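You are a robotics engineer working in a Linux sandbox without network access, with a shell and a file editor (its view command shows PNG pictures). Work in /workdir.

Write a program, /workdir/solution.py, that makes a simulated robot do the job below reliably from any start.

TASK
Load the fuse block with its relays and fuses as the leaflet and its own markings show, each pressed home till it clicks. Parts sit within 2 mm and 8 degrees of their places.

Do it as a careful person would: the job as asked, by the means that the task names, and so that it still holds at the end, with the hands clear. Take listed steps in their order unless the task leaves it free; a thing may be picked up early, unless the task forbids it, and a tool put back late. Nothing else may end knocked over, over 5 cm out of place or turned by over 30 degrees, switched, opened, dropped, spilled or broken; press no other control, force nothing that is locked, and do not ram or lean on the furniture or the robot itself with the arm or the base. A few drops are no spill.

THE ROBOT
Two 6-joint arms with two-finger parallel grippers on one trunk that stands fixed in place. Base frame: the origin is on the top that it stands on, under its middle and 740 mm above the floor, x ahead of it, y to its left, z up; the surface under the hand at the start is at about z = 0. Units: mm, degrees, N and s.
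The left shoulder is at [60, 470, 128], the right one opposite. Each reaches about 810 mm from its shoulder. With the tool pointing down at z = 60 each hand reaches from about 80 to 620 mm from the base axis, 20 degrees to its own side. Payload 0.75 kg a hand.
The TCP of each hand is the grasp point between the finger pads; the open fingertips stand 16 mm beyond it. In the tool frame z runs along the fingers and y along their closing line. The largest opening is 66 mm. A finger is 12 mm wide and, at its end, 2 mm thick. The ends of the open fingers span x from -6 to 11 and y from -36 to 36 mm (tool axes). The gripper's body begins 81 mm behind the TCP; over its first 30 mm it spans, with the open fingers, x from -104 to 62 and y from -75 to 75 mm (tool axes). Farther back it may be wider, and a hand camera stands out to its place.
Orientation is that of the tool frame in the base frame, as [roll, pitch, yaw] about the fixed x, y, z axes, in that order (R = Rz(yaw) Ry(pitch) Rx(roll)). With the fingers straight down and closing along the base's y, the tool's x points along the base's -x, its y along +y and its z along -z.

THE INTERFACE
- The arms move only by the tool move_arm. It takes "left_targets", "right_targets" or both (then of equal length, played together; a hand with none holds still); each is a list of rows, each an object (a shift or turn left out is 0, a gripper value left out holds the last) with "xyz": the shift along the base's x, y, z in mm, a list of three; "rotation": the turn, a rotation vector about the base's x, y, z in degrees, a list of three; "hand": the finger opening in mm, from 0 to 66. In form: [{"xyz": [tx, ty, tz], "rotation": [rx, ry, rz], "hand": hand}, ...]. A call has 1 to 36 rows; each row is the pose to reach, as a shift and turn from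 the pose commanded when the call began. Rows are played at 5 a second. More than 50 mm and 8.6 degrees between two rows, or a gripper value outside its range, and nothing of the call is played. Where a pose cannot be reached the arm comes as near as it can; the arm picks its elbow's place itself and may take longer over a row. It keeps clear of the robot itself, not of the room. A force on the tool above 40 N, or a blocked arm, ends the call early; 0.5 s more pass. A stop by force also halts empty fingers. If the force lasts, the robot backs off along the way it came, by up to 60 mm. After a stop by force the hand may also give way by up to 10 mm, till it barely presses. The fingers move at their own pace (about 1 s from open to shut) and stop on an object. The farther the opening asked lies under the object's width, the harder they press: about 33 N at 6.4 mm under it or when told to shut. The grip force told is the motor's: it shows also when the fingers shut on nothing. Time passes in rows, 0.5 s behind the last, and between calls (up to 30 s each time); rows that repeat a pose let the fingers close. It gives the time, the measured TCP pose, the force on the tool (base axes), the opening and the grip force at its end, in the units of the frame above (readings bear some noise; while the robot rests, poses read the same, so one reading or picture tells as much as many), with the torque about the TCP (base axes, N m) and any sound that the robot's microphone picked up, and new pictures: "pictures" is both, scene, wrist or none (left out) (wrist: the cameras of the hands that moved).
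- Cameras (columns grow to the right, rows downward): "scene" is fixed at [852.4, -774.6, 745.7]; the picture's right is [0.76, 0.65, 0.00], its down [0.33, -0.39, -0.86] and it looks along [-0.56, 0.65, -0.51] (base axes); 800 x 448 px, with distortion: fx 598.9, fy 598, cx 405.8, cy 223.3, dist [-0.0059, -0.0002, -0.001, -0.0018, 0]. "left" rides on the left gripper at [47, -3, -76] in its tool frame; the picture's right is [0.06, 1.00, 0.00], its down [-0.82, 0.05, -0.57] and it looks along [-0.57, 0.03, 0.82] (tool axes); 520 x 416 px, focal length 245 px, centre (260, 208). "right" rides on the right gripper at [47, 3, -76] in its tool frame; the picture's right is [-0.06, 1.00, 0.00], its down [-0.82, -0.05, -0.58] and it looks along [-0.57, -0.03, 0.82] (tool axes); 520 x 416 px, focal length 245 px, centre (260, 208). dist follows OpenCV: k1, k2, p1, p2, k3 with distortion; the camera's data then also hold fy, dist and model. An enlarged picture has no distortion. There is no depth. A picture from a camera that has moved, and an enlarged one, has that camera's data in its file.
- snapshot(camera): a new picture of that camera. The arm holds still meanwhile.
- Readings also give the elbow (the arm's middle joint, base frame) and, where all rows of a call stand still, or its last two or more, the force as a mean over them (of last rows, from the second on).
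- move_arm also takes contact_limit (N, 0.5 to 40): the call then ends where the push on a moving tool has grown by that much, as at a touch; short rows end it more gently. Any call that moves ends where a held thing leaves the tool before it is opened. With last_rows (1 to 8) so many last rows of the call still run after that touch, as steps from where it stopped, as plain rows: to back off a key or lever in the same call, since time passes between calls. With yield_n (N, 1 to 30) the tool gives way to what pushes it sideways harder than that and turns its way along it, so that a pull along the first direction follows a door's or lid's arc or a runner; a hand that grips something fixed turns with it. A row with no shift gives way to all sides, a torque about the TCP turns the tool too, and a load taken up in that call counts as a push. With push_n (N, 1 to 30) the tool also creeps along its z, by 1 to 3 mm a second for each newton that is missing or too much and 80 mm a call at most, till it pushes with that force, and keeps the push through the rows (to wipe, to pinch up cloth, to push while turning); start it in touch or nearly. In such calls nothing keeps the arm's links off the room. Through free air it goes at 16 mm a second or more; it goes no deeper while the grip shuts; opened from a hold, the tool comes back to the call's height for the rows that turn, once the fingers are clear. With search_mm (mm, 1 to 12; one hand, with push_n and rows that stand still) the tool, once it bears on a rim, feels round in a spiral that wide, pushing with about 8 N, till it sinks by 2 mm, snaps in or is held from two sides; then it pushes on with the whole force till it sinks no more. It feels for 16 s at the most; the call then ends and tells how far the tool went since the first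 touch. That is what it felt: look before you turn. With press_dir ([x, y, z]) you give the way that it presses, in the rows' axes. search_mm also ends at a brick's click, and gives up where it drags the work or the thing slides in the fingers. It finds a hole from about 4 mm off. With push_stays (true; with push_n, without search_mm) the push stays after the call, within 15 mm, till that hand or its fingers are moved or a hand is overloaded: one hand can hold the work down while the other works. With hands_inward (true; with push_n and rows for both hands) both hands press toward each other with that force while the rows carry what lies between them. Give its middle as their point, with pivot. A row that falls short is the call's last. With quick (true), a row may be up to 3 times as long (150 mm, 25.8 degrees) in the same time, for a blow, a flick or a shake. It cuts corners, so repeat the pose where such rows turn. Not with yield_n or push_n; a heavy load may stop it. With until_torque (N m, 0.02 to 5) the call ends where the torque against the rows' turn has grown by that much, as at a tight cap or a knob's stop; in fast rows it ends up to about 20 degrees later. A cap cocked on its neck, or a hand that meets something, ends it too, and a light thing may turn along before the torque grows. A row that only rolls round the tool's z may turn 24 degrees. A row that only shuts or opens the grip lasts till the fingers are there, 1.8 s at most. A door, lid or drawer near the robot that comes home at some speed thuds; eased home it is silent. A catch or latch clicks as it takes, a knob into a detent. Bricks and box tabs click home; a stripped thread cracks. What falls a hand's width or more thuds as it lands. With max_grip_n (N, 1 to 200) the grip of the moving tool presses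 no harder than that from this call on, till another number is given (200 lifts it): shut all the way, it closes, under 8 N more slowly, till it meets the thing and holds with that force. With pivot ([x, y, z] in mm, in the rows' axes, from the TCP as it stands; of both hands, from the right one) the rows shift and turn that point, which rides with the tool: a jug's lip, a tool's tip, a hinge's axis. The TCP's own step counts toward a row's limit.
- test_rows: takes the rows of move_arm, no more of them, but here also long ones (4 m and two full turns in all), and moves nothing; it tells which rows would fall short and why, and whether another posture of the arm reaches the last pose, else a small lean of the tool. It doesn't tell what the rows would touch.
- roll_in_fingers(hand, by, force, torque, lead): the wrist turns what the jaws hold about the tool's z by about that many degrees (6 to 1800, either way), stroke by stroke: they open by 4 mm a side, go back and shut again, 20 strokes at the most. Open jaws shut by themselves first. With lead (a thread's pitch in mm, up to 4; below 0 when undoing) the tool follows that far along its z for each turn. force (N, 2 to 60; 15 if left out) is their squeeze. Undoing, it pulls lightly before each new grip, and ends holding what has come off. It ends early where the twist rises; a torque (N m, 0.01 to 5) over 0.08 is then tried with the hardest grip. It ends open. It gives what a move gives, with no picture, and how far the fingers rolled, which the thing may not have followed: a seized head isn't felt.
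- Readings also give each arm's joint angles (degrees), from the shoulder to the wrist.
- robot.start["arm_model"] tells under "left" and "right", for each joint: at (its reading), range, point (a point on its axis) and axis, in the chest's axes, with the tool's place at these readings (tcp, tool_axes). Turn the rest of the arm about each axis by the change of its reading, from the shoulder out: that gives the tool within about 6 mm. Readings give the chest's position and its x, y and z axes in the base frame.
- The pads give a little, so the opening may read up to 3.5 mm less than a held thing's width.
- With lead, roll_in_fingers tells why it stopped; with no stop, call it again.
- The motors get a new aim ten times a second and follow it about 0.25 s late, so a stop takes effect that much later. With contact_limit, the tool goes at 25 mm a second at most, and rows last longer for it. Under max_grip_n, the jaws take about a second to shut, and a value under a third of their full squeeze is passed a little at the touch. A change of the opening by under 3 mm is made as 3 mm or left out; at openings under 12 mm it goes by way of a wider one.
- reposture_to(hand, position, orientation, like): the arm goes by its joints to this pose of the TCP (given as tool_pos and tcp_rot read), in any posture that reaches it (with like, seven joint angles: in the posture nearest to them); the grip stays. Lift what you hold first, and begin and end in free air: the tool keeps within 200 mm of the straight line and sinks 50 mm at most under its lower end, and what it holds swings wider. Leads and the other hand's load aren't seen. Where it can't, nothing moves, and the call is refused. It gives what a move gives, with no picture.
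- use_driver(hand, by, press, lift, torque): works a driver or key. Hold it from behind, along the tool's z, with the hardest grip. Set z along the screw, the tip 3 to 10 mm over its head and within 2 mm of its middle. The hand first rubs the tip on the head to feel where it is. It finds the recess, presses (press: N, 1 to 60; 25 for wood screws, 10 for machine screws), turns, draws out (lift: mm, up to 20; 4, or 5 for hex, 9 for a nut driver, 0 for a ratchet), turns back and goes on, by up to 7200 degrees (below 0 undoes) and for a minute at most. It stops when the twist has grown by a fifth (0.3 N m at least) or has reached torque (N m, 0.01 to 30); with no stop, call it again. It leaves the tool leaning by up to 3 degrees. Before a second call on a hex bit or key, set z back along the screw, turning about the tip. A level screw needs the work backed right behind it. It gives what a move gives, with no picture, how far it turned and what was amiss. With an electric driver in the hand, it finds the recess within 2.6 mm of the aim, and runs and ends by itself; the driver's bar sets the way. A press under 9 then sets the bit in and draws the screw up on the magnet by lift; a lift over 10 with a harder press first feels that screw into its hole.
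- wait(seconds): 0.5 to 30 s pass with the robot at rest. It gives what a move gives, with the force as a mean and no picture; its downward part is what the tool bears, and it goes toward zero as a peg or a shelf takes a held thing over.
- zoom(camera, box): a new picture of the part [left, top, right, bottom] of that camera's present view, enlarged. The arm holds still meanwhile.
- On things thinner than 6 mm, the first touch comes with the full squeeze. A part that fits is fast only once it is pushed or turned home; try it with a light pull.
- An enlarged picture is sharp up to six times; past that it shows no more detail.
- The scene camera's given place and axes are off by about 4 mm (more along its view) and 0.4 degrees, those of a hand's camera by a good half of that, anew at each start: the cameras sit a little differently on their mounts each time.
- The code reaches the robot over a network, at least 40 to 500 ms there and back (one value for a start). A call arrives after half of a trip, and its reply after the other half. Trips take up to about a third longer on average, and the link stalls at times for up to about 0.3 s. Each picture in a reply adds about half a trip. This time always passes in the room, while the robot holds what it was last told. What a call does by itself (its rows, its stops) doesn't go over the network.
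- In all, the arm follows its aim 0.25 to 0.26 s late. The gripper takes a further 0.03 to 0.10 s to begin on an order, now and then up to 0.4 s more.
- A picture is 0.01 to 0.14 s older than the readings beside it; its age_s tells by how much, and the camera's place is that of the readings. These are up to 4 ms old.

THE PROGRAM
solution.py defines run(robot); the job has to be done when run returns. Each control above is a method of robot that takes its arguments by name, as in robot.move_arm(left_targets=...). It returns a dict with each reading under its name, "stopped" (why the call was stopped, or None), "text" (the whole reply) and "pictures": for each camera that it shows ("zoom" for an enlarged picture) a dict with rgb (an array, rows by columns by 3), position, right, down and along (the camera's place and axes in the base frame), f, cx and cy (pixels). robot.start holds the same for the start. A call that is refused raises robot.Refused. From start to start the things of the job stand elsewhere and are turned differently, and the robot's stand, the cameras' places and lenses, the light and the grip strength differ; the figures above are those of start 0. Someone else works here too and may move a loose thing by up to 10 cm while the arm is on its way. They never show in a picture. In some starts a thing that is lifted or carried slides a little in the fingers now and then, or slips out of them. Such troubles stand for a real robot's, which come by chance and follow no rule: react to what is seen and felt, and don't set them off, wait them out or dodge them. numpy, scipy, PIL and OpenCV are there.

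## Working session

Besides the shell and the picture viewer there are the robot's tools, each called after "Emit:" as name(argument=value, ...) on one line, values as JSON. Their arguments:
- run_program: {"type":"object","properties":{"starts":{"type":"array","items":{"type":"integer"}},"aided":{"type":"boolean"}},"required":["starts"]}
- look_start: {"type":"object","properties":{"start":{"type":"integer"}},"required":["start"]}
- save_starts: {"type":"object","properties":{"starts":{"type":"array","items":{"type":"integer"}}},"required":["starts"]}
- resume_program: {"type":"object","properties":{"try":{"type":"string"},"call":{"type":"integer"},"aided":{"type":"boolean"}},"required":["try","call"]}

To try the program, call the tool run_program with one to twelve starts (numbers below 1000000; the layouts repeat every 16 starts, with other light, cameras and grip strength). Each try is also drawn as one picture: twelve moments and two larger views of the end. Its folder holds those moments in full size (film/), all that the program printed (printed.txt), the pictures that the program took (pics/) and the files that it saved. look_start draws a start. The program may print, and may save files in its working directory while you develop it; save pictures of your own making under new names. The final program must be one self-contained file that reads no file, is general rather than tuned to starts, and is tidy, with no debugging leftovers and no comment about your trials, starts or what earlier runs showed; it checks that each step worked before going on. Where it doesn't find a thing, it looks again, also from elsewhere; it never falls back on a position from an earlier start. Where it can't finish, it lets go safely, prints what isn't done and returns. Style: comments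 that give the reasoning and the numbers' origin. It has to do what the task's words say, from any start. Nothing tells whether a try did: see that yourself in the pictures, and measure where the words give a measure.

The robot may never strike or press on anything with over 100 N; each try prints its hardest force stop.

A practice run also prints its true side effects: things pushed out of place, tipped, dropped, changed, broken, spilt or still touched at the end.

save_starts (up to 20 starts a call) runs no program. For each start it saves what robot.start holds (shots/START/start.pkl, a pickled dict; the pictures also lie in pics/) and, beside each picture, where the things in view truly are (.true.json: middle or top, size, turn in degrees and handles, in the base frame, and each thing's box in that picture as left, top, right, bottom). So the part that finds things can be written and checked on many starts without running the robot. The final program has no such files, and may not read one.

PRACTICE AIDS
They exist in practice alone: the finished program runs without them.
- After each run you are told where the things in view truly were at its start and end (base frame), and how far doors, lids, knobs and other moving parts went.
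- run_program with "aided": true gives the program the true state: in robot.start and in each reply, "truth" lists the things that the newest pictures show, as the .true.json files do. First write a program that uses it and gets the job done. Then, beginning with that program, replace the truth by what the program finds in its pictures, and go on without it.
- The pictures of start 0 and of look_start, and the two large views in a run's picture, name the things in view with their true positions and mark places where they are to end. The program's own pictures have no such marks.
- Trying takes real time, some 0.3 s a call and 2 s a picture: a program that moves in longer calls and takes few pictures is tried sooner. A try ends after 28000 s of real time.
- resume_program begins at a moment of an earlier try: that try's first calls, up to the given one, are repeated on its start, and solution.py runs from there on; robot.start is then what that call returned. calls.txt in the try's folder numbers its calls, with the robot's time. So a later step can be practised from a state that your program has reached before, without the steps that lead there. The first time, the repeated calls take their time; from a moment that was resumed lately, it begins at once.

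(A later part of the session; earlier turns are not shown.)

```bash
cd /workdir && cat src/f_job.py
```

```text
# ----------------------------------------------------------------------- the job

class Job(Scout):
    """Handles the parts, one at a time."""

    def __init__(self, robot):
        super().__init__(robot)
        self.hold = None  # the held part's pose in the tool's frame, where it is known
        self.jammed = set()  # the sockets whose parts have to come out again

    def plan(self, socket, source):
        for transfer in self.bench.routes(socket, source):
            self.use(transfer.arm)
            if not any(self.arm.meets_robot(T @ transfer.grip) for T in (source, transfer.goal) if T is not None):
                return transfer
        raise Trouble('no arm can take it where it lies')

    def pick(self, part, source, transfer):
        """Takes the part up, after checking in close pictures that the fingers are round it."""
        arm, grip, opening, goal = transfer
        self.bench.failed.append((arm, source @ grip))  # until it has worked
        self.travel(shift(0, 0, 60) @ source @ grip, hand=opening)
        arm.move(shift(0, 0, 35) @ source @ grip, step=15)
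        for attempt in range(8):
            if facing(inv(arm.camera()) @ source) > .15:
                seen = self.measure(part, source, 12 if attempt == 0 else 5, 1 if level(source) else 5)
                if seen is None and attempt == 0:
                    raise Trouble('it is not where it was seen')
                source = source if seen is None else settled(seen)
            miss = (arm.tool() - source @ grip)[:3, 3]
            log('  grip miss', miss)  #D
            if abs(miss).max() < 2.2 and abs(miss @ arm.tool()[:3, 1]) < 1.8:
                break
            # The fingertips pass the top only when they are well in line.
            height = 0 if np.hypot(*miss[:2]) < (2.5 if miss[2] > 12 else 5) and miss[2] < 28 else 24
            arm.move(shift(0, 0, height) @ source @ grip, step=6)
        else:
            if goal is not None:
                raise Trouble('the fingers could not be brought round it')
        self.hold = None if goal is None else inv(arm.tool()) @ source
        arm.fingers(0)
        if not (arm.holds() if goal is None else self.gripped(part.kind)):
            arm.fingers(opening)
            raise Trouble('the fingers did not close on it')
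        self.bench.failed.pop()
        arm.move(shift(0, 0, 20) @ arm.tool(), step=8)

    def gripped(self, kind):
        return abs(self.arm.gap + 1 - abs(self.hold[1, :2]) @ kind.size[:2]) < 3  # the pads give by about 1 mm

    def measure_held(self, part):
        """Brings the hold up to date, and tells whether it could.  The pads leave a part
        free only to slide between them and to turn about their closing line."""
        arm = self.arm
        if not self.gripped(part.kind):
            self.hold = None
            raise Trouble('it slipped in the fingers')
        view = arm.look(apply(arm.tool(), self.hold[:3, 3]), 24)
        square = aligned(self.hold, 1)
        closing = abs(square[1, :3]) > .5
        spread = np.r_[np.where(closing, 3, 6), np.where(closing, 8, .4)]
        for swings, reach in (((0,), 5), (range(-48, 49, 6), 12)):
            guesses = [inv(arm.mount) @ shift(0, 0, 8) @ turn('y', s) @ shift(0, 0, -8) @ square for s in swings]
            matches = match_face(view, [T for T in guesses if facing(T) > .05], part, reach, reach / 2)
            seen, share = read_face(view, matches, part, spread)
            if share > .85:
                break
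        d = to_twist(inv(self.hold) @ arm.mount @ seen)  #D
        log('  held', round(share, 2), d[:3], np.degrees(d[3:]), 'SLID' * bool(abs(d[[0, 2]]).max() > 2 or abs(d[4]) > .05))  #D
        keep(kind='held', part=name(part), view=view, hold=self.hold, new=arm.mount @ seen, mount=arm.mount, share=share)  #D
        if share > GOOD_FACE:
            self.hold = arm.mount @ seen
        return share > GOOD_FACE

    def check_hold(self, part):
        """As measure_held, which may fail only where the camera grazes the part's top."""
        if not self.measure_held(part) and facing(inv(self.arm.mount) @ self.hold) > .3:
            self.hold = None
            raise Trouble('its top no longer shows between the fingers')

    def tips(self, kind, goal):
        """Where the held part's lower end is, from where it is to be."""
        end = (0, 0, -kind.size[2])
        return apply(self.arm.tool() @ self.hold, end) - apply(goal, end)

    def align(self, part, entry, by_deck):
        """Brings the part's lower end 4 mm over the opening, whose chamfer catches 1 mm to each side."""
        for attempt in range(8):
            if by_deck:
                self.see_block()
            self.check_hold(part)
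            if self.bench.room(entry @ inv(self.hold), BODY, 5) < 12:  # it has yet to sink by 10 mm
                raise Trouble('it slid so far that the hand has no room')
            miss = self.tips(part.kind, entry)
            log('  hover', miss, np.degrees(to_twist(self.arm.tool() @ self.hold)[3:]))  #D
            if np.hypot(*miss[:2]) < .8 + .15 * attempt and miss[2] < 7:
                return
            height = 4 if miss[2] < 25 and np.hypot(*miss[:2]) < 5 else 18
            self.arm.move(shift(0, 0, height) @ entry @ inv(self.hold), step=8)
        if np.linalg.norm(self.tips(part.kind, entry) - (0, 0, 4)) > 4:
            raise Trouble('it could not be brought over the opening')

    def release(self, opening):
        """The aim stays put while the fingers open: 5 N are enough to draw a fuse out again."""
        self.arm.fingers(opening)
        self.arm.move(shift(0, 0, 22) @ self.arm.tool(), step=8)

    # ---- into the socket

    def insert(self, socket):
        """Starts the held part in its socket and pushes."""
        arm, part, kind = self.arm, socket.part, socket.part.kind
        entry = at_height(seat(socket), kind.mouth + kind.size[2])
        self.travel(entry @ inv(self.hold))
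        self.robot.clicked = False
        for _ in range(4):
            self.align(part, entry, by_deck=True)
            arm.push_down(kind.push, search_mm=3)
            if self.robot.clicked:
                return
            self.see_block()
            self.measure_held(part)
            tips = self.tips(kind, entry)
            log('  no click, tips', tips)  #D
            if tips[2] < -2.5 and np.hypot(*tips[:2]) < 3:
                return arm.press(shift(0, 0, tips[2]) @ entry @ inv(self.hold))
            arm.move(shift(0, 0, 6 - tips[2]) @ arm.tool(), step=8)
        raise Trouble('its blades did not find the slots')

    def press_top(self, socket):
        """Presses a started part home with the shut fingertips, which cannot jam it sideways."""
        arm = self.arm
        R = arm.tool()[:3, :3]
        top = seat(socket) @ pose(R) @ shift(np.clip(23 * R[2, 0], -4, 4), 0, -TIP)  # their lower edge near its middle
        arm.move(shift(0, 0, 30) @ top)
        arm.fingers(0)
        for height in (14, 9):
            arm.move(shift(0, 0, height) @ top, step=8)
            self.see_block()
        arm.move(top, step=3)
        arm.press(top)
        arm.move(shift(0, 0, 22) @ arm.tool(), step=8)
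        arm.fingers(socket.part.kind.size[1] + 15)

    def make_sure(self, socket):
        """From just above a part in its socket: presses it until it has clicked and is seen to be down."""
        for presses_left in (2, 1, 0):
            self.see_block()
            seen = self.measure(socket.part, shift(0, 0, 2) @ seat(socket), 8, slant=2)
            if seen is None or not in_socket(socket, seen):
                raise Trouble('it does not stand in its socket')
            proud = (seen - seat(socket))[2, 3]
            log('  result', name(socket.part), 'clicked', self.robot.clicked, 'proud', proud)  #D
            # Before the click it stands 2 mm proud, and the camera tells that within 1.3 mm.
            if (proud < 2.3 and self.robot.clicked) or (proud < .6 and not presses_left):
                return
            if presses_left:
                self.robot.clicked = False
                self.press_top(socket)
        self.jammed.add(socket)
        raise Trouble('it would not click home')

    # ---- anywhere else, to take it afresh

    def stand(self, part, pocket):
        """Stands the held part in an empty pocket; gives its pose there."""
        arm, kind = self.arm, part.kind
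        entry = at_height(pocket, TRAY_TOP + kind.size[2])
        over = entry @ inv(self.hold)
        # The part would hide the pocket, so the camera looks from 48 mm aside.
        self.travel(shift(*-48 * over[:2, 0] / np.hypot(*over[:2, 0]), 0) @ over)
        view = arm.look((*pocket[:2, 3], TRAY_TOP), 36)
        keep(kind='pocket', part=name(part), view=view, camera=arm.camera(), pocket=pocket)  #D
        found = find_pocket(view, inv(arm.camera()), kind, pocket)
        if found is None:
            self.bench.forget(pocket)
            raise Trouble('the pocket was not seen to be empty')
        entry = at_height(found, entry[2, 3])
        self.travel(entry @ inv(self.hold))
        self.align(part, entry, by_deck=False)
        arm.push_down(9, search_mm=4)
        placed = arm.tool() @ self.hold
        log('  stood', (placed - found)[:3, 3])  #D
        self.release(arm.gap + 10)
        return at_height(aligned(placed, 2), kind.stored)

    def lay_down(self, T):
        """Lowers the held part from 12 mm over the tool pose T till it touches, and lets it go."""
        self.travel(T)
        self.arm.move(shift(0, 0, 12) @ T, step=10)
        self.arm.push_down(3, rows=10)
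        self.release(min(self.arm.gap + 16, 66))

    def tumble(self):
        """Lays down a part whose lettering is hidden, with the hand far over, so that it falls on a side."""
        arm = self.arm
        for spot in self.bench.bare_spots(arm.shoulder(), 380):  # there the arm can look from all sides
            T = shift(*spot[:2], 26) @ arm.down(50)
            if self.bench.allows(arm, T) and not arm.meets_robot(T):
                return self.lay_down(T)
        raise Trouble('there is no room to lay it down')

    def put_down(self, socket, goal):
        """Frees the hand: at the goal, or without one in a pocket or on the bench."""
        arm, part = self.arm, socket.part
        if goal is None and self.hold is not None:
            goal = next((P for P in self.bench.empty_pockets(part.kind)
                         if lean(P @ inv(self.hold)) < 56 and self.bench.allows(arm, P @ inv(self.hold))), None)
        if goal is None:
            self.tumble()
        elif standing(goal):
            self.bench.loose[socket] = self.stand(part, goal)
        else:
            self.lay_down(goal @ inv(self.hold))
            self.bench.loose[socket] = goal

    # ---- all of it

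    def advance(self, socket, source):
        """Takes the part one move toward its seat.  Most need only one."""
        part = socket.part
        transfer = self.plan(socket, source)
        log('==', name(part), transfer.arm.side, 'lean', lean(source @ transfer.grip), 'goal', None if transfer.goal is None else to_twist(transfer.goal))  #D
        if in_socket(socket, source) and socket not in self.jammed:
            self.travel(source @ transfer.grip, hand=transfer.opening)
            self.arm.move(shift(0, 0, 22) @ source @ transfer.grip, step=10)
        else:
            self.pick(part, source, transfer)
            self.jammed.discard(socket)
            if transfer.goal is None or not in_socket(socket, transfer.goal):
                return self.put_down(socket, transfer.goal)
            self.insert(socket)
            self.release(part.kind.size[1] + 15)
        self.make_sure(socket)
        self.bench.done.add(socket)

    def load(self, socket):
        """Tries until the socket is loaded, and ends with an empty hand."""
        hint, troubles = None, []
        self.robot.clicked = False
        for attempt in range(16):
            giving_up = attempt >= 12 or troubles.count('it was not found') >= 2
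            try:
                if self.arm.holds():
                    self.put_down(socket, None)
                elif socket in self.bench.done or giving_up:
                    return
                elif socket in self.bench.loose:
                    self.advance(socket, self.bench.loose.pop(socket))
                else:
                    self.bench.loose[socket] = self.search(socket, hint)
                    continue
            except (Trouble, self.robot.Refused) as trouble:
                print(f'{name(socket.part)}: {trouble}')
                log('TROUBLE', trouble); self.robot.snapshot(camera='scene'); self.arm.look()  #D
                troubles.append(str(trouble))
                if troubles[-1] == 'it was not found':
                    continue
            hint = self.arm.tool()[:3, 3]

    def run(self):
        for arm in (*self.arms, None):  # out of the scene camera's view
            self.use(arm)
        block = self.find_block()
        keep(kind='block', block=block)  #D
        for arm in self.arms:
            arm.block = block
        for arm in sorted(self.arms, key=lambda arm: -arm.shoulder()[0]):
            self.calibrate(arm)
        for tray in TRAYS[::-1]:
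            self.survey(tray)
        for kind in STEPS:
            waiting = [s for s in SOCKETS if s.part.kind == kind]
            while waiting:
                socket = self.bench.next_of(waiting, self.arm)
                waiting.remove(socket)
                self.load(socket)


def run(robot):
    robot = Recorder(robot)  #D
    job = Job(Listening(robot))
    try:
        job.run()
    except (Trouble, robot.Refused) as trouble:
        print(trouble)
    finally:  #D
        robot.save()  #D
    job.use(None)
    for socket in SOCKETS:
        if socket not in job.bench.done:
            print(f'Not done: the {name(socket.part)} is not home in its socket.')
    robot.save()  #D
```

```bash
cd /workdir && cat src/b_vision.py; ls tmp runs | head -150
```

```text
# ----------------------------------------------------------------------- seeing

class View:
    """A picture.  T, where methods take it, leads from a thing's frame to the camera's."""

    def __init__(self, picture):
        self.rgb = picture['rgb']
        self.grey = cv2.cvtColor(self.rgb, cv2.COLOR_RGB2GRAY).astype('f4')
        self.f, self.centre = picture['f'], np.array([picture['cx'], picture['cy']])
        axes = np.array([picture['right'], picture['down'], picture['along']]).T
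        self.given = pose(Rot.from_matrix(axes).as_matrix(), picture['position'])

    def project(self, T, points):
        X = apply(T, points)
        return X[..., :2] / np.maximum(X[..., 2:], 1) * self.f + self.centre

    def shows(self, T, points):
        q = self.project(T, points)
        return ((q > 1) & (q < np.array(self.grey.shape[::-1]) - 2)).all(-1) & (apply(T, points)[..., 2] > 10)

    def plan(self, T, centre, half, k, image=None):
        """The level plane round centre as seen from straight above, k pixels to the mm."""
        q = self.project(T, plane(centre, half, k)).astype('f4')
        return cv2.remap(self.grey if image is None else image, q[..., 0], q[..., 1], cv2.INTER_LINEAR)

    def box(self, T, point, radius):
        """The zoom box that holds a ball round the point, enlarged six times at most."""
        size = np.array(self.grey.shape[::-1], float)
        half = size * np.clip(radius * self.f / max(apply(T, point)[2], 1) / size[1], 1 / 12, .5)
        middle = np.clip(self.project(T, point), half, size - half)
        return [int(round(x)) for x in (*(middle - half), *(middle + half))]


def plane(centre, half, k):
    u, v = np.meshgrid(*[np.arange(-round(h * k), round(h * k) + 1) / k for h in half])
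    return np.dstack([u, v, 0 * u]) + centre


def blur(image, pixels):
    return cv2.GaussianBlur(image, (0, 0), pixels)


def lettering(labels, centre, half, k, scale=(1, 1)):
    """Draws words (text, u, v) on the grid of plane(): 1 on the ink, 0 beside it."""
    size, fine = [2 * round(h * k) + 1 for h in half], 5
    image = np.zeros((size[1] * fine, size[0] * fine), 'u1')
    for text, u, v in labels:
        height, starts = WORDS[text]
        width = max(1, round(height / 5 * scale[1] * k * fine) - 1)
        for letter, start in zip(text, starts):
            for stroke in GLYPHS[letter].split(';'):
                P = np.array([p.split(',') for p in stroke.split()], float) * height / 20
                P = (P + [start, -height / 2]) * scale + [u - centre[0], v - centre[1]]
                P = (P * k + np.array(size) / 2) * fine - .5
                cv2.polylines(image, [np.round(P * 16).astype('i4')], False, 255, width, cv2.LINE_AA, 4)
    return cv2.resize(image.astype('f4') / 255, size, interpolation=cv2.INTER_AREA)


def best_match(image, pattern):
    """The highest correlation, and its place in pixels from the image's middle."""
    R = cv2.matchTemplate(image, pattern, cv2.TM_CCOEFF_NORMED)
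    _, score, _, (x, y) = cv2.minMaxLoc(R)
    if x in (0, R.shape[1] - 1) or y in (0, R.shape[0] - 1):
        return 0., np.zeros(2)
    sides = np.array([[R[y, x - 1], R[y - 1, x]], [R[y, x + 1], R[y + 1, x]]])
    between = .5 * (sides[0] - sides[1]) / np.minimum(sides.sum(0) - 2 * score, -1e-9)
    return score, np.array([x, y]) + between - (np.array(R.shape[::-1]) - 1) / 2


def light_strokes(view, T, centre, half, k):
    """A plan of what is white and narrower than 6 mm, as the deck's lettering is."""
    plan = view.plan(T, centre, half, 2 * k, view.rgb.min(2).astype('f4'))
    plan = cv2.morphologyEx(plan, cv2.MORPH_TOPHAT, np.ones((round(6 * k) * 2 + 1,) * 2))
    plan = np.minimum(plan, np.percentile(plan, 99.5))
    return blur(plan, 2.)[::2, ::2] + np.random.default_rng(0).normal(0, .5, plane(centre, half, k).shape[:2]).astype('f4')


DECK_MIDDLE, DECK_HALF = np.array([0, -18, DECK]), np.array([116, 52])  # the span of its lettering


def search_block(view, middle, reach):
    """Poses in the base frame at which the deck's lettering may lie, the likeliest first."""
    k = .5
    plan = light_strokes(view, inv(view.given), (*middle, DECK), (reach + 130,) * 2, k)
    pattern = blur(lettering(LABELS, DECK_MIDDLE, DECK_HALF, k), 1.)
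    found = []
    for yaw in range(0, 360, 2):
        warp = cv2.getRotationMatrix2D(((plan.shape[0] - 1) / 2,) * 2, yaw, 1)
        score, at = best_match(cv2.warpAffine(plan, warp, plan.shape), pattern)
        found.append((score, yaw, shift(*middle, 0) @ turn('z', yaw) @ shift(*(at / k - DECK_MIDDLE[:2]), 0)))
    tops = [f for i, f in enumerate(found) if f[0] >= max(found[(i + j) % len(found)][0] for j in range(-5, 6))]
    return [f[2] for f in sorted(tops, key=lambda f: -f[0])[:3]]


def rough_deck(view, T):
    """Slides all the lettering at once into place: an uncalibrated arm is up to 25 mm and 6 degrees off."""
    k, best = 1., (0, T)
    pattern = blur(lettering(LABELS, DECK_MIDDLE, DECK_HALF, k), 1.)
    eye = inv(T)[:3, 3]
    for rise in range(-16, 17, 8):
        for yaw in range(-6, 7, 2):
            trial = T @ shift(*eye) @ turn('z', yaw) @ shift(*(-eye + [0, 0, rise]))
            score, at = best_match(light_strokes(view, trial, DECK_MIDDLE, DECK_HALF + 36, k), pattern)
            if score > best[0]:
                best = (score, trial @ shift(*at / k, 0))
    return best[1]


@lru_cache(None)
def deck_marks(letters, k):
    """Every run of so many letters on the deck: its middle, half size and pattern."""
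    marks = []
    for label in LABELS:
        text, u, v = label
        height, starts = WORDS[text]
        edges = (*starts, -starts[0])
        for a, b in zip(edges, edges[letters:]):
            if b - a > 4:  # a lone I could slide along itself
                centre = np.array([u + (a + b) / 2, v, DECK])
                half = np.round(np.array([(b - a) / 2 + .5, height / 2 + 1]) * k) / k
                marks.append((centre, half, blur(lettering([label], centre, half, k), .3 * k)))
    return marks


def fit_points(view, T, points, pixels, noise, prior, spread):
    """Least squares for T.  What the points leave open stays as the prior has it,
    whose spread is that of the camera's own shift and turn."""
    for _ in range(6):
        X = apply(T, points)
        z = X[:, 2:]
        miss = (pixels - view.project(T, points)) * z / view.f
        D = np.stack([np.c_[z / z, 0 * z, -X[:, :1] / z], np.c_[0 * z, z / z, -X[:, 1:2] / z]], 1) @ T[:3, :3]
        J = np.concatenate([D, np.cross(points[:, None], D)], 2)
        weight = 1 / np.hypot(noise, np.linalg.norm(miss, axis=1) / 2)  # stray matches count less
        R = T[:3, :3]
        to_camera = np.block([[R, np.cross(np.eye(3), T[:3, 3]) @ R], [0 * R, R]])
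        A = np.vstack([(J * weight[:, None, None]).reshape(-1, 6), to_camera / spread[:, None]])
        b = np.r_[(miss * weight[:, None]).ravel(), -to_twist(T @ inv(prior)) / spread]
        T = T @ from_twist(np.linalg.lstsq(A, b, rcond=None)[0])
    return T, np.linalg.norm(miss, axis=1)


def fit_deck(view, T, off_mm, off_degrees):
    """Refines T on the deck's letters.  Gives T and how many letters agree with it."""
    prior, spread, k = T, np.array([off_mm] * 3 + [np.radians(off_degrees)] * 3), 4
    # Pairs of letters are told apart from 7 mm off; single ones still show when fingers hide the rest.
    for letters, reach, least in ((2, 7, .72), (2, 3, .72), (1, 1.5, .85), (1, 1, .85)):
        points, pixels = [], []
        for centre, half, pattern in deck_marks(letters, k):
            if view.shows(T, centre + [[-half[0], -half[1], 0], [half[0], half[1], 0]]).all():
                score, at = best_match(view.plan(T, centre, half + reach, k), pattern)
                if score > least:
                    points.append(centre)
                    pixels.append(view.project(T, centre + [*at / k, 0]))
        if not points:
            return prior, 0
        T, miss = fit_points(view, T, np.array(points), np.array(pixels), reach / 10, prior, spread)
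    return T, int((miss < .25).sum())


@lru_cache(None)
def face(part, k):
    """The lettering on a part's top: its middle, half size and pattern."""
    height, starts = WORDS[part.text]
    centre = np.array([0, part.lift, 0])
    half = np.round((np.array([-starts[0], height / 2]) * part.scale + .8) * k) / k
    return centre, half, lettering([(part.text, 0, part.lift)], centre, half, k, part.scale)


def inked(view, T, part, centre, half, k):
    """A plan of a part's top that keeps only strokes.  The fingers' shadows cross the lettering,
    and taken for ink they would put the blades 4 mm off."""
    plan = blur(view.plan(T, centre, np.add(half, 2), k), .1 * k)
    two_strokes = WORDS[part.text][0] * part.scale[1] * .4
    disc = cv2.getStructuringElement(cv2.MORPH_ELLIPSE, (round(two_strokes * k) | 1,) * 2)
    if part.ink > 0:
        ink = (plan - cv2.morphologyEx(plan, cv2.MORPH_OPEN, disc)) / 100
    else:
        ink = 1 - plan / (cv2.morphologyEx(plan, cv2.MORPH_CLOSE, disc) + 2)
    return ink[2 * k:-2 * k, 2 * k:-2 * k]


def spot_parts(view, T, middle, half):
    """The parts that stand in a tray round middle, as (score, part, pose)."""
    k, found = 3, []
    for part in PARTS:
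        centre, size, pattern = face(part, k)
        level = np.array([*middle, part.kind.stored])
        R = cv2.matchTemplate(view.plan(T, level, half, k), part.ink * blur(pattern, .3 * k), cv2.TM_CCOEFF_NORMED)
        places = plane(level - centre, half - size, k)
        for y, x in np.argwhere((R > .7) & (R == cv2.dilate(R, np.ones((8 * k, 8 * k))))):
            found.append((float(R[y, x]), part, shift(*places[y, x])))
    return found


def facing(T):
    """The cosine of the angle under which the camera sees a part's top."""
    return inv(T)[2, 3] / np.linalg.norm(T[:3, 3])


def match_face(view, guesses, part, reach, depth):
    """Slides the part's lettering round each guess at its T, by reach along the top and by depth
    across it.  Gives (score, T), the best first."""
    k, found = 3, []
    centre, half, ink = face(part, k)
    for T in guesses:
        # The lettering matches while its size is right within 2 percent.
        steps = int(depth / max(.04 * np.linalg.norm(T[:3, 3]) * facing(T), .7)) + 1
        for across in np.linspace(-depth, depth, 2 * steps + 1):
            trial = T @ shift(0, 0, across)
            score, at = best_match(inked(view, trial, part, centre, half + reach, k), blur(ink, .4 * k))
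            found.append((score, trial @ shift(*at / k, 0)))
    return sorted(found, key=lambda f: -f[0])


def fit_face(view, T, part, spread):
    """Refines a part's T on the lettering of its top.  spread is how far T may be off, in the
    part's axes.  Gives T and the share of the picture's contrast that the lettering explains."""
    k, prior, spread = 6, T, np.r_[spread[:3], np.radians(spread[3:])]
    centre, half, ink = face(part, k)
    X = plane(centre, half, k).reshape(-1, 3)
    for soft in (.7, .7, .5, .5, .4, .4) + (.25,) * 8:
        pattern = blur(ink, soft * k)
        image = blur(inked(view, T, part, centre, half, k), (soft - .08) * k)
        # Brightness and contrast are fitted 2.5 mm at a time.
        mean, level = blur(pattern, 2.5 * k), blur(image, 2.5 * k)
        gain = (blur(pattern * image, 2.5 * k) - mean * level) / (blur(pattern ** 2, 2.5 * k) - mean ** 2 + 1e-4)
        gain = np.maximum(gain, .02)
        miss = (level + gain * (pattern - mean) - image).ravel()
        slope = np.stack([(g * gain).ravel() for g in np.gradient(pattern, 1 / k)[::-1]], 1)
        ray = X - inv(T)[:3, 3]
        slope = np.c_[slope, -(slope * ray[:, :2]).sum(1) / ray[:, 2]]
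        J = np.c_[slope, np.cross(X, slope)]
        noise = 25 * miss.var() + 1e-7  # about 25 neighbouring samples err alike
        T = T @ from_twist(np.linalg.solve(J.T @ J / noise + np.diag(spread ** -2.),
                                           J.T @ miss / noise - to_twist(inv(prior) @ T) / spread ** 2))
    return T, 1 - miss.var() / ((image - level).var() + 1e-7)


def read_face(view, matches, part, spread):
    """The part's T and share, from the best of the matches."""
    best = (np.eye(4), 0)
    for score, T in matches[:4]:
        if score > .4 and best[1] < .85:
            best = max(best, fit_face(view, T, part, spread), key=lambda fit: fit[1])
    return best


def likeness(rgb, part):
    """How well each pixel has the part's colour, from 0 to 1.  Light and cameras shift a colour
    by 0.05 between red and blue, but by only 0.015 in green; shade halves its brightness."""
    r, g, b = np.moveaxis(np.log(rgb + 15.) - np.log(np.add(COLOURS[part.colour], 15.)), -1, 0)
    vivid = np.ptp(np.log(np.add(COLOURS[part.colour], 15.)))  # gloss and shade dull the vivid ones
    d = ((r - b) / (.2 + .2 * vivid)) ** 2 + ((g - (r + b) / 2) / (.05 + .1 * vivid)) ** 2 + ((r + g + b) / 1.4) ** 2
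    return np.exp(-d / 2).astype('f4')


def spot_colour(view, T, part, middle):
    """Patches of the part's colour and size in an unenlarged picture, as (score, point)."""
    k, half, size = .7, (260, 320), min(part.kind.size[:2]) / 2 + 3
    points = plane(middle, half, k)
    x, y = np.moveaxis((view.project(T, points) - view.centre) / view.f, -1, 0)
    beside_fingers = (y < -.24) | (abs(x) < .33 + .33 * y)
    clear = cv2.erode((view.shows(T, points) & beside_fingers).astype('u1'), np.ones((9, 9)))
    like = likeness(blur(view.plan(T, middle, half, k, view.rgb), 1), part)
    ring = np.max([np.roll(blur(like, .4 * size * k), (round(a * k), round(b * k)), (0, 1))
                   for a, b in 28 * np.array([(1, 0), (-1, 0), (0, 1), (0, -1), (.7, .7), (.7, -.7), (-.7, .7), (-.7, -.7)])], 0)
    R = (blur(like, .6 * size * k) - .5 * ring - .5 * blur(like, 25 * k)) * clear
    return [(float(R[i, j]), points[i, j]) for i, j in np.argwhere((R > .1) & (R == cv2.dilate(R, np.ones((25, 25)))))]


def find_pocket(view, T, kind, pocket):
    """Where an empty pocket lies that is expected at that pose: a dark hole in the light tray."""
    k, half = 3, np.array(kind.size[:2]) / 2 + 1
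    pattern = (abs(plane((0, 0, 0), half + 4, k)[..., :2]) > half).any(2).astype('f4')
    plan = view.plan(T @ at_height(pocket, TRAY_TOP), (0, 0, 0), half + 16, k)
    score, at = best_match(np.maximum(plan, .75 * np.percentile(plan, 70)), blur(pattern, .5 * k))
    log('  pocket', score, at / k)  #D
    return pocket @ shift(*at / k, 0) if score > .5 else None


runs:
002_start1
003_start14
004_start14
005_start4
005_start5
006_start2
007_start0
007_start7
008_start4
009_start4
009_start7
010_start4
011_start4
012_start4
013_start0
013_start10
013_start2
013_start5
013_start7
013_start8
014_start7
015_start0
015_start5
016_start16
016_start17
016_start19
016_start21
016_start22
016_start23
016_start26
016_start27
016_start28
016_start29
016_start30
016_start31
017_start0
017_start21
018_start21
019_start21
020_start21
021_start21
021_start22
021_start23

tmp:
a.png
an1.py
an2.py
an3.py
an4.py
an5.py
an6.py
b.png
ba.py
ba2.py
cal.py
cal.txt
calls.py
col.py
deck.npy
ev3.py
evalheld.py
evalheld2.py
fit2.py
fit3.py
font.py
held.py
held2.py
lay.py
leaf.py
loop.py
loop2.py
loop3.py
m0.png
m1.png
m2.png
m3.png
mont.py
near.py
o2.py
o3.py
o4.py
o5.py
o6.py
obs_0_left.pkl
obs_0_right.pkl
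obs_7_left.pkl
obs_7_right.pkl
off.py
off2.py
off3.py
old_job.py
ortho.py
pf.py
pk.py
pr.py
reach.py
reach2.py
rect.py
rect2.py
s1.py
s2.py
s3.py
show.py
stiff.py
stiff2.py
sub.py
t1.py
tile.py
tr.py
```

```bash
cd /workdir && grep -n "WIPE" runs/021_start22/log.txt | head; awk '$1>=285 && $1<=345' runs/021_start22/log.txt | cut -c1-220; cat tmp/off.py tmp/calls.py tmp/sub.py
```

```text
17:  40 stock black micro relay WIPE 0.98 [-277.    -31.63   40.2 ]
220: 277 == black micro relay WIPE right lean 22.0 goal [ 0.  -1.  73.3  0.   0.   0. ]
237: 304 SEARCH black micro relay WIPE [-361.09 -160.67   45.67]
244: 324 == black micro relay WIPE left lean 44.0 goal [-223.33  -31.97   40.2     0.      0.      0.  ]
259: 364 SEARCH black micro relay WIPE [ -61.5  -164.56   39.72]
263: 391 == black micro relay WIPE right lean 20.0 goal None
269: 412 SEARCH black micro relay WIPE [-361.04 -169.22   36.18]
279: 441 == black micro relay WIPE left lean 20.0 goal None
285: 462 SEARCH black micro relay WIPE [ -60.62 -165.12   38.74]
 285   part 0.95 [-275.85  -28.88   38.14] [-0.06  0.41  0.17]
 285   grip miss [-0.28  1.6  21.2 ]
 287   part 0.94 [-276.73  -27.96   38.23] [-0.11  0.47  0.02]
 287   grip miss [ 1.65 -0.91 -1.17]
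 290   ! stopped in row 15 (right hand): the force on the tool passed its limit at 47 N (the readings are from after the stop) [reset] ["right hand out of reach, approached as far as the arm can: row 14 (row 14: the arm 
 291   move miss [ 354.   -124.07 -107.93] [  -0.13  152.06 -303.09  -11.9   158.52   30.11] [1 1 0 0 1 1]
 294   deck 21 [ 0.14 -0.44  0.8 ] [ 0.34 -0.18  0.01]
 295   held 0.95 [13.53  1.68 -0.39] [-0.37 73.94  0.04] SLID
 295 TROUBLE it slid so far that the hand has no room
 300   move miss [ 1.68 -1.2  -4.92] [ 0.02 -0.26 -0.11 -0.56 -0.47  0.51] [1 1 1 1 0 0]
 304   move miss [-2.32 -0.75  8.45] [-0.15  0.45  0.4   0.6   0.04 -0.61] [1 0 0 0 1 1]
 304 SEARCH black micro relay WIPE [-361.09 -160.67   45.67]
 305   move miss [ 83.05 -10.38 -41.93] [-0.2   0.86 -0.95  0.29  0.49 -0.22] [1 0 1 1 0 0]
 312   move miss [-0.24  1.19  6.01] [ 0.33  0.37  0.81 -0.16 -0.84  0.46] [0 1 1 1 0 0]
 317   spots [(0.3933466672897339, array([-363.95, -163.53,   10.  ])), (0.28674671053886414, array([-358.24, -164.96,   10.  ])), (0.22367751598358154, array([-285.38,  -86.39,   30.  ])), (0.17819435894489288, array([-
 322   read at [-363.95 -163.53   10.  ] 0.83 [-350.87 -171.81    8.56] [-0.74 89.15  1.25]
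 323   test left hand would fall short: row 2, 3, 4 (row 2: joint 6 at its end (1 is at the shoulder); short by 61.0 mm and 48.0 degrees; another posture of the arm reaches the last pose)
 324   test left hand would fall short: row 2, 3, 4 (row 2: joint 6 at its end (1 is at the shoulder); short by 84.0 mm and 60.0 degrees; another posture of the arm reaches the last pose)
 324 == black micro relay WIPE left lean 44.0 goal [-223.33  -31.97   40.2     0.      0.      0.  ]
 331   part 0.96 [-354.12 -171.9    11.7 ] [-0.93 89.46  0.23]
 331   grip miss [ 5.01  0.4  34.51]
 333   part 0.96 [-354.43 -172.04   11.72] [-1.03 89.36  0.39]
 333   grip miss [ 0.43 -0.2  23.13]
 335   part 0.95 [-354.53 -172.14   11.77] [-1.38 89.39  0.73]
 335   grip miss [ 0.01 -0.41  1.38]
 339   !  ['left hand out of reach, approached as far as the arm can: row 5 (row 5: joint 5 at its end (1 is at the shoulder); short by 5.0 mm and 0.0 degrees)'] [ 0.44 -0.46 -1.4 ] 14.3
 340   move miss [  1.07   1.19 -36.9 ] [ 0.18  0.21 -7.   -1.78  0.93 -2.75] [1 0 0 0 0 0]
 344   pocket 0.42 [0.56 4.24]
 344 TROUBLE the pocket was not seen to be empty
import json,pickle,glob,sys,time
exec(''.join(open(f).read() for f in sorted(glob.glob('src/[a-y]_*.py')))+open('src/z_debug.py').read())
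POCK={('cube relay','FAN'):(-277,20),('cube relay','PUMP'):(-277,70),('cube relay','MAIN'):(-223,20),('cube relay','START'):(-223,70),('micro relay','HORN'):(-223,-30),('micro relay','WIPE'):(-277,-30),('micro relay','FOG'):(-277,-80),
 ('maxi fuse','50'):(223,35),('maxi fuse','40'):(223,75),('maxi fuse','20'):(277,35),('maxi fuse','60'):(277,75),('cartridge fuse','30'):(223,-45),('cartridge fuse','40'):(223,-5),('cartridge fuse','20'):(223,-85),('cartridge fuse','50'):(277,-5),('cartridge fuse','60'):(277,-85)}
class Fake:
    def __init__(s,st): s.start=st
def setup(s):
    th={}
    for f in glob.glob(f'shots/{s}/pics/*.true.json'):
        for t in json.load(open(f))['things']: th[t['name']]=t
    fan=th['black cube relay']; B=shift(*fan['centre'][:2],0)@turn('z',fan['yaw'])@shift(277,-20,0)
    job=Job(Fake(pickle.load(open(f'shots/{s}/start.pkl','rb'))))
    for a in job.arms: a.block=B
    for p in PARTS: job.bench.note(p,shift(*POCK[p.kind.name,p.text],p.kind.stored))
    job.bench.note(PARTS[12],shift(277,-45,37.1))
    return job
def tilt(T): return round(-np.degrees(np.arcsin(T[2,0])))
if __name__=='__main__':
  for s in map(int,sys.argv[1:]) if sys.argv[1:] else range(16):
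    job=setup(s); b=job.bench; t0=time.time(); arm=job.arms[0]; out=[]
    for kind in STEPS:
        waiting=[x for x in SOCKETS if x.part.kind==kind]
        while waiting:
            so=b.next_of(waiting,arm); waiting.remove(so); src=b.loose.pop(so)
            tr=next(b.transfers(kind,src,seat(so),True),None)
            if tr: arm=tr.arm
            out.append(f'{so.part.text}:'+(f'{tr.arm.side[0]}{tilt(tr.grip)}'+('' if tr.opening==kind.size[1]+20 else f'o{tr.opening-kind.size[1]:.0f}') if tr else 'NONE')); b.done.add(so)
    print(s,' '.join(out),round(time.time()-t0,1),flush=True)
import pickle,sys,numpy as np
np.set_printoptions(precision=1,suppress=True,linewidth=200)
L=pickle.load(open(sys.argv[1]+'/log.pkl','rb')); a,b=int(sys.argv[2]),int(sys.argv[3])
for e in L:
    if 'r' in e and 'call' in e and a<=e['call']<=b and e['kind'] not in('snapshot','zoom'):
        k=e['args']; side='left' if 'left_targets' in k else 'right'; rows=k.get(side+'_targets',[]); r=e['r']
        print(e['call'],e['kind'],side,'n',len(rows),'last',np.array(rows[-1]['xyz']) if rows else '', 'hand',rows[0].get('hand') if rows else '',{x:y for x,y in k.items() if 'targets' not in x},'t',r['t'],'pos',np.array(r[side+'_tool_pos']),'F',np.array(r[side+'_ft_force']),'gap',r[side+'_finger_gap'],(r['stopped'] or '')[:60], [l for l in r['text'].split('\n') if l.startswith('heard')])
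def sub(f,a,b):
    f='src/'+f; s=open(f).read(); assert s.count(a)==1,(f,a,s.count(a)); open(f,'w').write(s.replace(a,b))
```

```bash
cd /workdir && grep -h "move miss" runs/021_start2[123]/log.txt | cut -c1-200 | head -70; grep -h "==" runs/021_start22/log.txt | cut -c1-100
```

```text
  25   move miss [ 1.57  2.08 -7.83] [ 0.05 -0.97  0.33  0.07  0.19 -0.09] [0 1 0 1 1 1]
  87   move miss [ 0.39 -0.8  -5.07] [-0.12 -1.01  1.13  0.11 -0.51  0.03] [1 1 0 0 1 1]
 110   move miss [-5.38  0.07  1.7 ] [ 0.39 -0.4   1.53 -0.27 -0.58 -0.03] [0 1 0 1 1 1]
 115   move miss [ 13.98  -8.31 -13.  ] [-0.15  0.34 -2.28 -0.06  1.17 -0.13] [1 1 0 1 1 0]
 116   move miss [ 2.72  0.04 -8.77] [ 0.02  0.15 -1.86  0.27  0.88 -0.2 ] [0 1 0 0 1 0]
 131   move miss [ 2.05  0.93 -7.01] [ 0.01 -0.42 -0.41  0.48  0.14 -0.3 ] [0 1 0 0 1 1]
 132   move miss [ 16.49  -6.78 -12.36] [ 0.01 -0.08 -1.05  0.2   0.61 -0.07] [0 1 0 0 1 1]
 162   move miss [13.77 -8.78 -4.52] [-0.14  2.9  -5.81  0.02  2.71  0.04] [1 1 0 0 1 1]
 167   move miss [ 2.45  1.64 -5.62] [ 0.18 -0.29 -0.4   0.19  0.17 -0.16] [0 1 1 1 0 0]
 169   move miss [-1.58 -1.44  4.72] [-0.2   0.26  0.35  0.07 -0.25 -0.07] [1 0 0 1 1 0]
 179   move miss [-2.14  2.47  4.27] [ 0.04 -0.13  0.94  0.18 -0.02  0.08] [0 0 0 0 0 0]
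 182   move miss [ 17.59  -9.12 -11.35] [ 0.12  0.33 -0.7  -0.18  0.34 -0.15] [0 1 0 1 1 1]
 247   move miss [ 5.51  0.39 -0.91] [ 0.22 -0.16  0.46 -0.14 -0.3  -0.06] [0 1 0 0 1 1]
 372   move miss [-5.36  1.72  3.44] [ 0.41  0.22  0.76  0.16  0.3  -0.27] [0 1 0 1 1 1]
  23   move miss [-1.07  1.54 -4.68] [ 0.11 -0.33 -0.23  0.2   0.26 -0.01] [0 0 1 1 0 0]
 116   move miss [  7.31  -4.49 -10.88] [-0.02 -0.14 -1.36 -0.18  0.2  -0.13] [1 1 0 1 1 0]
 117   move miss [ -0.38   0.12 -10.35] [-0.11 -1.16  0.38  0.33  0.18 -0.11] [1 1 1 0 0 0]
 119   move miss [-0.84  1.04 -5.5 ] [-0.01 -0.76  0.45  0.17  0.27  0.19] [0 1 0 1 0 0]
 124   move miss [ 2.29  1.98 -4.44] [ 0.2  -0.42  0.07  0.2  -0.22 -0.05] [0 1 0 0 1 1]
 125   move miss [ 8.21 -2.88 -7.12] [  0.14   6.92 -14.79   0.02   7.27   1.52] [0 1 0 1 1 1]
 126   move miss [ 3.55  0.7  -4.43] [ 0.17 -1.18  1.74  0.1  -0.79 -0.11] [0 0 1 0 0 0]
 155   move miss [102.81 -56.32 -27.08] [   0.13  101.08 -202.67   -1.39  102.8    25.45] [1 1 0 0 1 1]
 156   move miss [ 4.06 -2.99 -2.33] [-0.04  0.46 -1.13 -0.02  0.34  0.1 ] [1 1 0 0 1 1]
 158   move miss [ 2.56  0.22 -7.19] [ 0.23  0.02 -1.33 -0.32  0.63  0.14] [0 1 1 1 0 0]
 160   move miss [ 3.71 -1.32 -3.67] [ 0.11 -0.24 -0.03 -0.09 -0.37 -0.21] [1 1 0 0 1 1]
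 170   move miss [110.76 -66.64 -48.14] [  -0.18   78.83 -160.47   -0.74   81.25   17.78] [0 1 0 1 1 1]
 216   move miss [-1.71 -1.71 -5.76] [-0.02  0.37 -1.67 -0.12  0.87  0.54] [1 1 0 0 1 1]
 219   move miss [-2.05 -0.08 -6.83] [ 0.11 -0.29 -0.6  -0.05  0.17  0.09] [1 1 1 0 0 0]
 279   move miss [ 6.06 -4.75 -5.56] [ -0.12   6.96 -14.71  -0.42   7.25   1.25] [1 1 0 1 1 0]
 291   move miss [ 354.   -124.07 -107.93] [  -0.13  152.06 -303.09  -11.9   158.52   30.11] [1 1 0 0 1 1]
 300   move miss [ 1.68 -1.2  -4.92] [ 0.02 -0.26 -0.11 -0.56 -0.47  0.51] [1 1 1 1 0 0]
 304   move miss [-2.32 -0.75  8.45] [-0.15  0.45  0.4   0.6   0.04 -0.61] [1 0 0 0 1 1]
 305   move miss [ 83.05 -10.38 -41.93] [-0.2   0.86 -0.95  0.29  0.49 -0.22] [1 0 1 1 0 0]
 312   move miss [-0.24  1.19  6.01] [ 0.33  0.37  0.81 -0.16 -0.84  0.46] [0 1 1 1 0 0]
 340   move miss [  1.07   1.19 -36.9 ] [ 0.18  0.21 -7.   -1.78  0.93 -2.75] [1 0 0 0 0 0]
 407   move miss [ 0.43  2.67 -4.23] [ 0.26 -0.4   0.15 -0.19 -0.22 -0.02] [0 1 1 1 0 0]
 413   move miss [ 78.62  -9.65 -47.83] [-0.32 -0.01 -0.75  0.44  0.87 -0.43] [1 0 1 1 0 0]
 457   move miss [-1.08  1.24 -6.31] [ 0.11 -0.57 -0.01  0.73 -0.03 -0.31] [0 1 1 1 0 0]
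 618   move miss [ 0.22 -0.2  -5.1 ] [-0.03 -0.36 -0.41  0.06  0.55  0.06] [1 1 1 0 0 1]
 736   move miss [-3.24 -2.   -4.4 ] [-0.42 -0.66  0.05 -0.11  0.46 -0.55] [1 1 0 1 1 1]
  25   move miss [ 0.08 -1.   -5.89] [-0.1   0.95 -2.97  0.03  1.67 -0.1 ] [1 1 0 1 1 1]
  53   move miss [-5.43 -4.73 -6.52] [-0.12 -1.29  1.86  0.13 -1.02 -0.61] [1 1 0 0 1 1]
  87   move miss [-2.06 -1.29 -5.34] [ 0.03  1.15 -3.24  0.    1.45  0.33] [1 1 0 1 1 1]
 241   move miss [-1.48  0.61 -6.21] [ 0.02 -0.36 -0.39  0.31  0.3  -0.19] [1 1 0 0 1 1]
 244   move miss [ -0.79  -1.4  -17.37] [ 0.01 -1.79  0.28 -0.25 -0.23 -0.13] [1 1 1 0 0 0]
 498   move miss [ 1.27  0.31 -6.08] [-0.03 -0.3  -0.71  0.32  0.63 -0.11] [1 1 0 0 1 1]
  42 == grey cube relay PUMP left lean 42.0 goal [-31.   50.   73.3   0.    0.    0. ]
  75 == black cube relay FAN left lean 26.0 goal [-93.   50.   73.3   0.    0.    0. ]
 115 == blue cube relay MAIN right lean 14.0 goal [31.  50.  73.3  0.   0.   0. ]
 152 == brown cube relay START right lean 20.0 goal [93.  50.  73.3  0.   0.   0. ]
 203 == green micro relay FOG left lean 26.0 goal [-48.   -1.   73.3   0.    0.    0. ]
 240 == white micro relay HORN left lean 14.0 goal [-96.   -1.   73.3   0.    0.    0. ]
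 277 == black micro relay WIPE right lean 22.0 goal [ 0.  -1.  73.3  0.   0.   0. ]
 324 == black micro relay WIPE left lean 44.0 goal [-223.33  -31.97   40.2     0.      0.      0.  ]
 391 == black micro relay WIPE right lean 20.0 goal None
 441 == black micro relay WIPE left lean 20.0 goal None
 492 == red maxi fuse 50 right lean 0.0 goal [50.  -1.  69.3  0.   0.   0. ]
 519 == blue maxi fuse 60 right lean 0.0 goal [ 50.  -49.   69.3   0.    0.    0. ]
 547 == orange maxi fuse 40 right lean 0.0 goal [98.  -1.  69.3  0.   0.   0. ]
 575 == yellow maxi fuse 20 right lean 0.0 goal [ 98.  -49.   69.3   0.    0.    0. ]
 603 == pink cartridge fuse 30 right lean 0.0 goal [-104.   -49.    61.3    0.     0.     0. ]
 637 == green cartridge fuse 40 right lean 0.0 goal [-80.  -49.   61.3   0.    0.    0. ]
 668 == blue cartridge fuse 20 right lean 0.0 goal [-56.  -49.   61.3   0.    0.    0. ]
 696 == red cartridge fuse 50 right lean 0.0 goal [-32.  -49.   61.3   0.    0.    0. ]
 724 == yellow cartridge fuse 60 right lean 0.0 goal [ -8.  -49.   61.3   0.    0.    0. ]
 752 == pink cartridge fuse 30 right lean 0.0 goal [ 16.  -49.   61.3   0.    0.    0. ]
```

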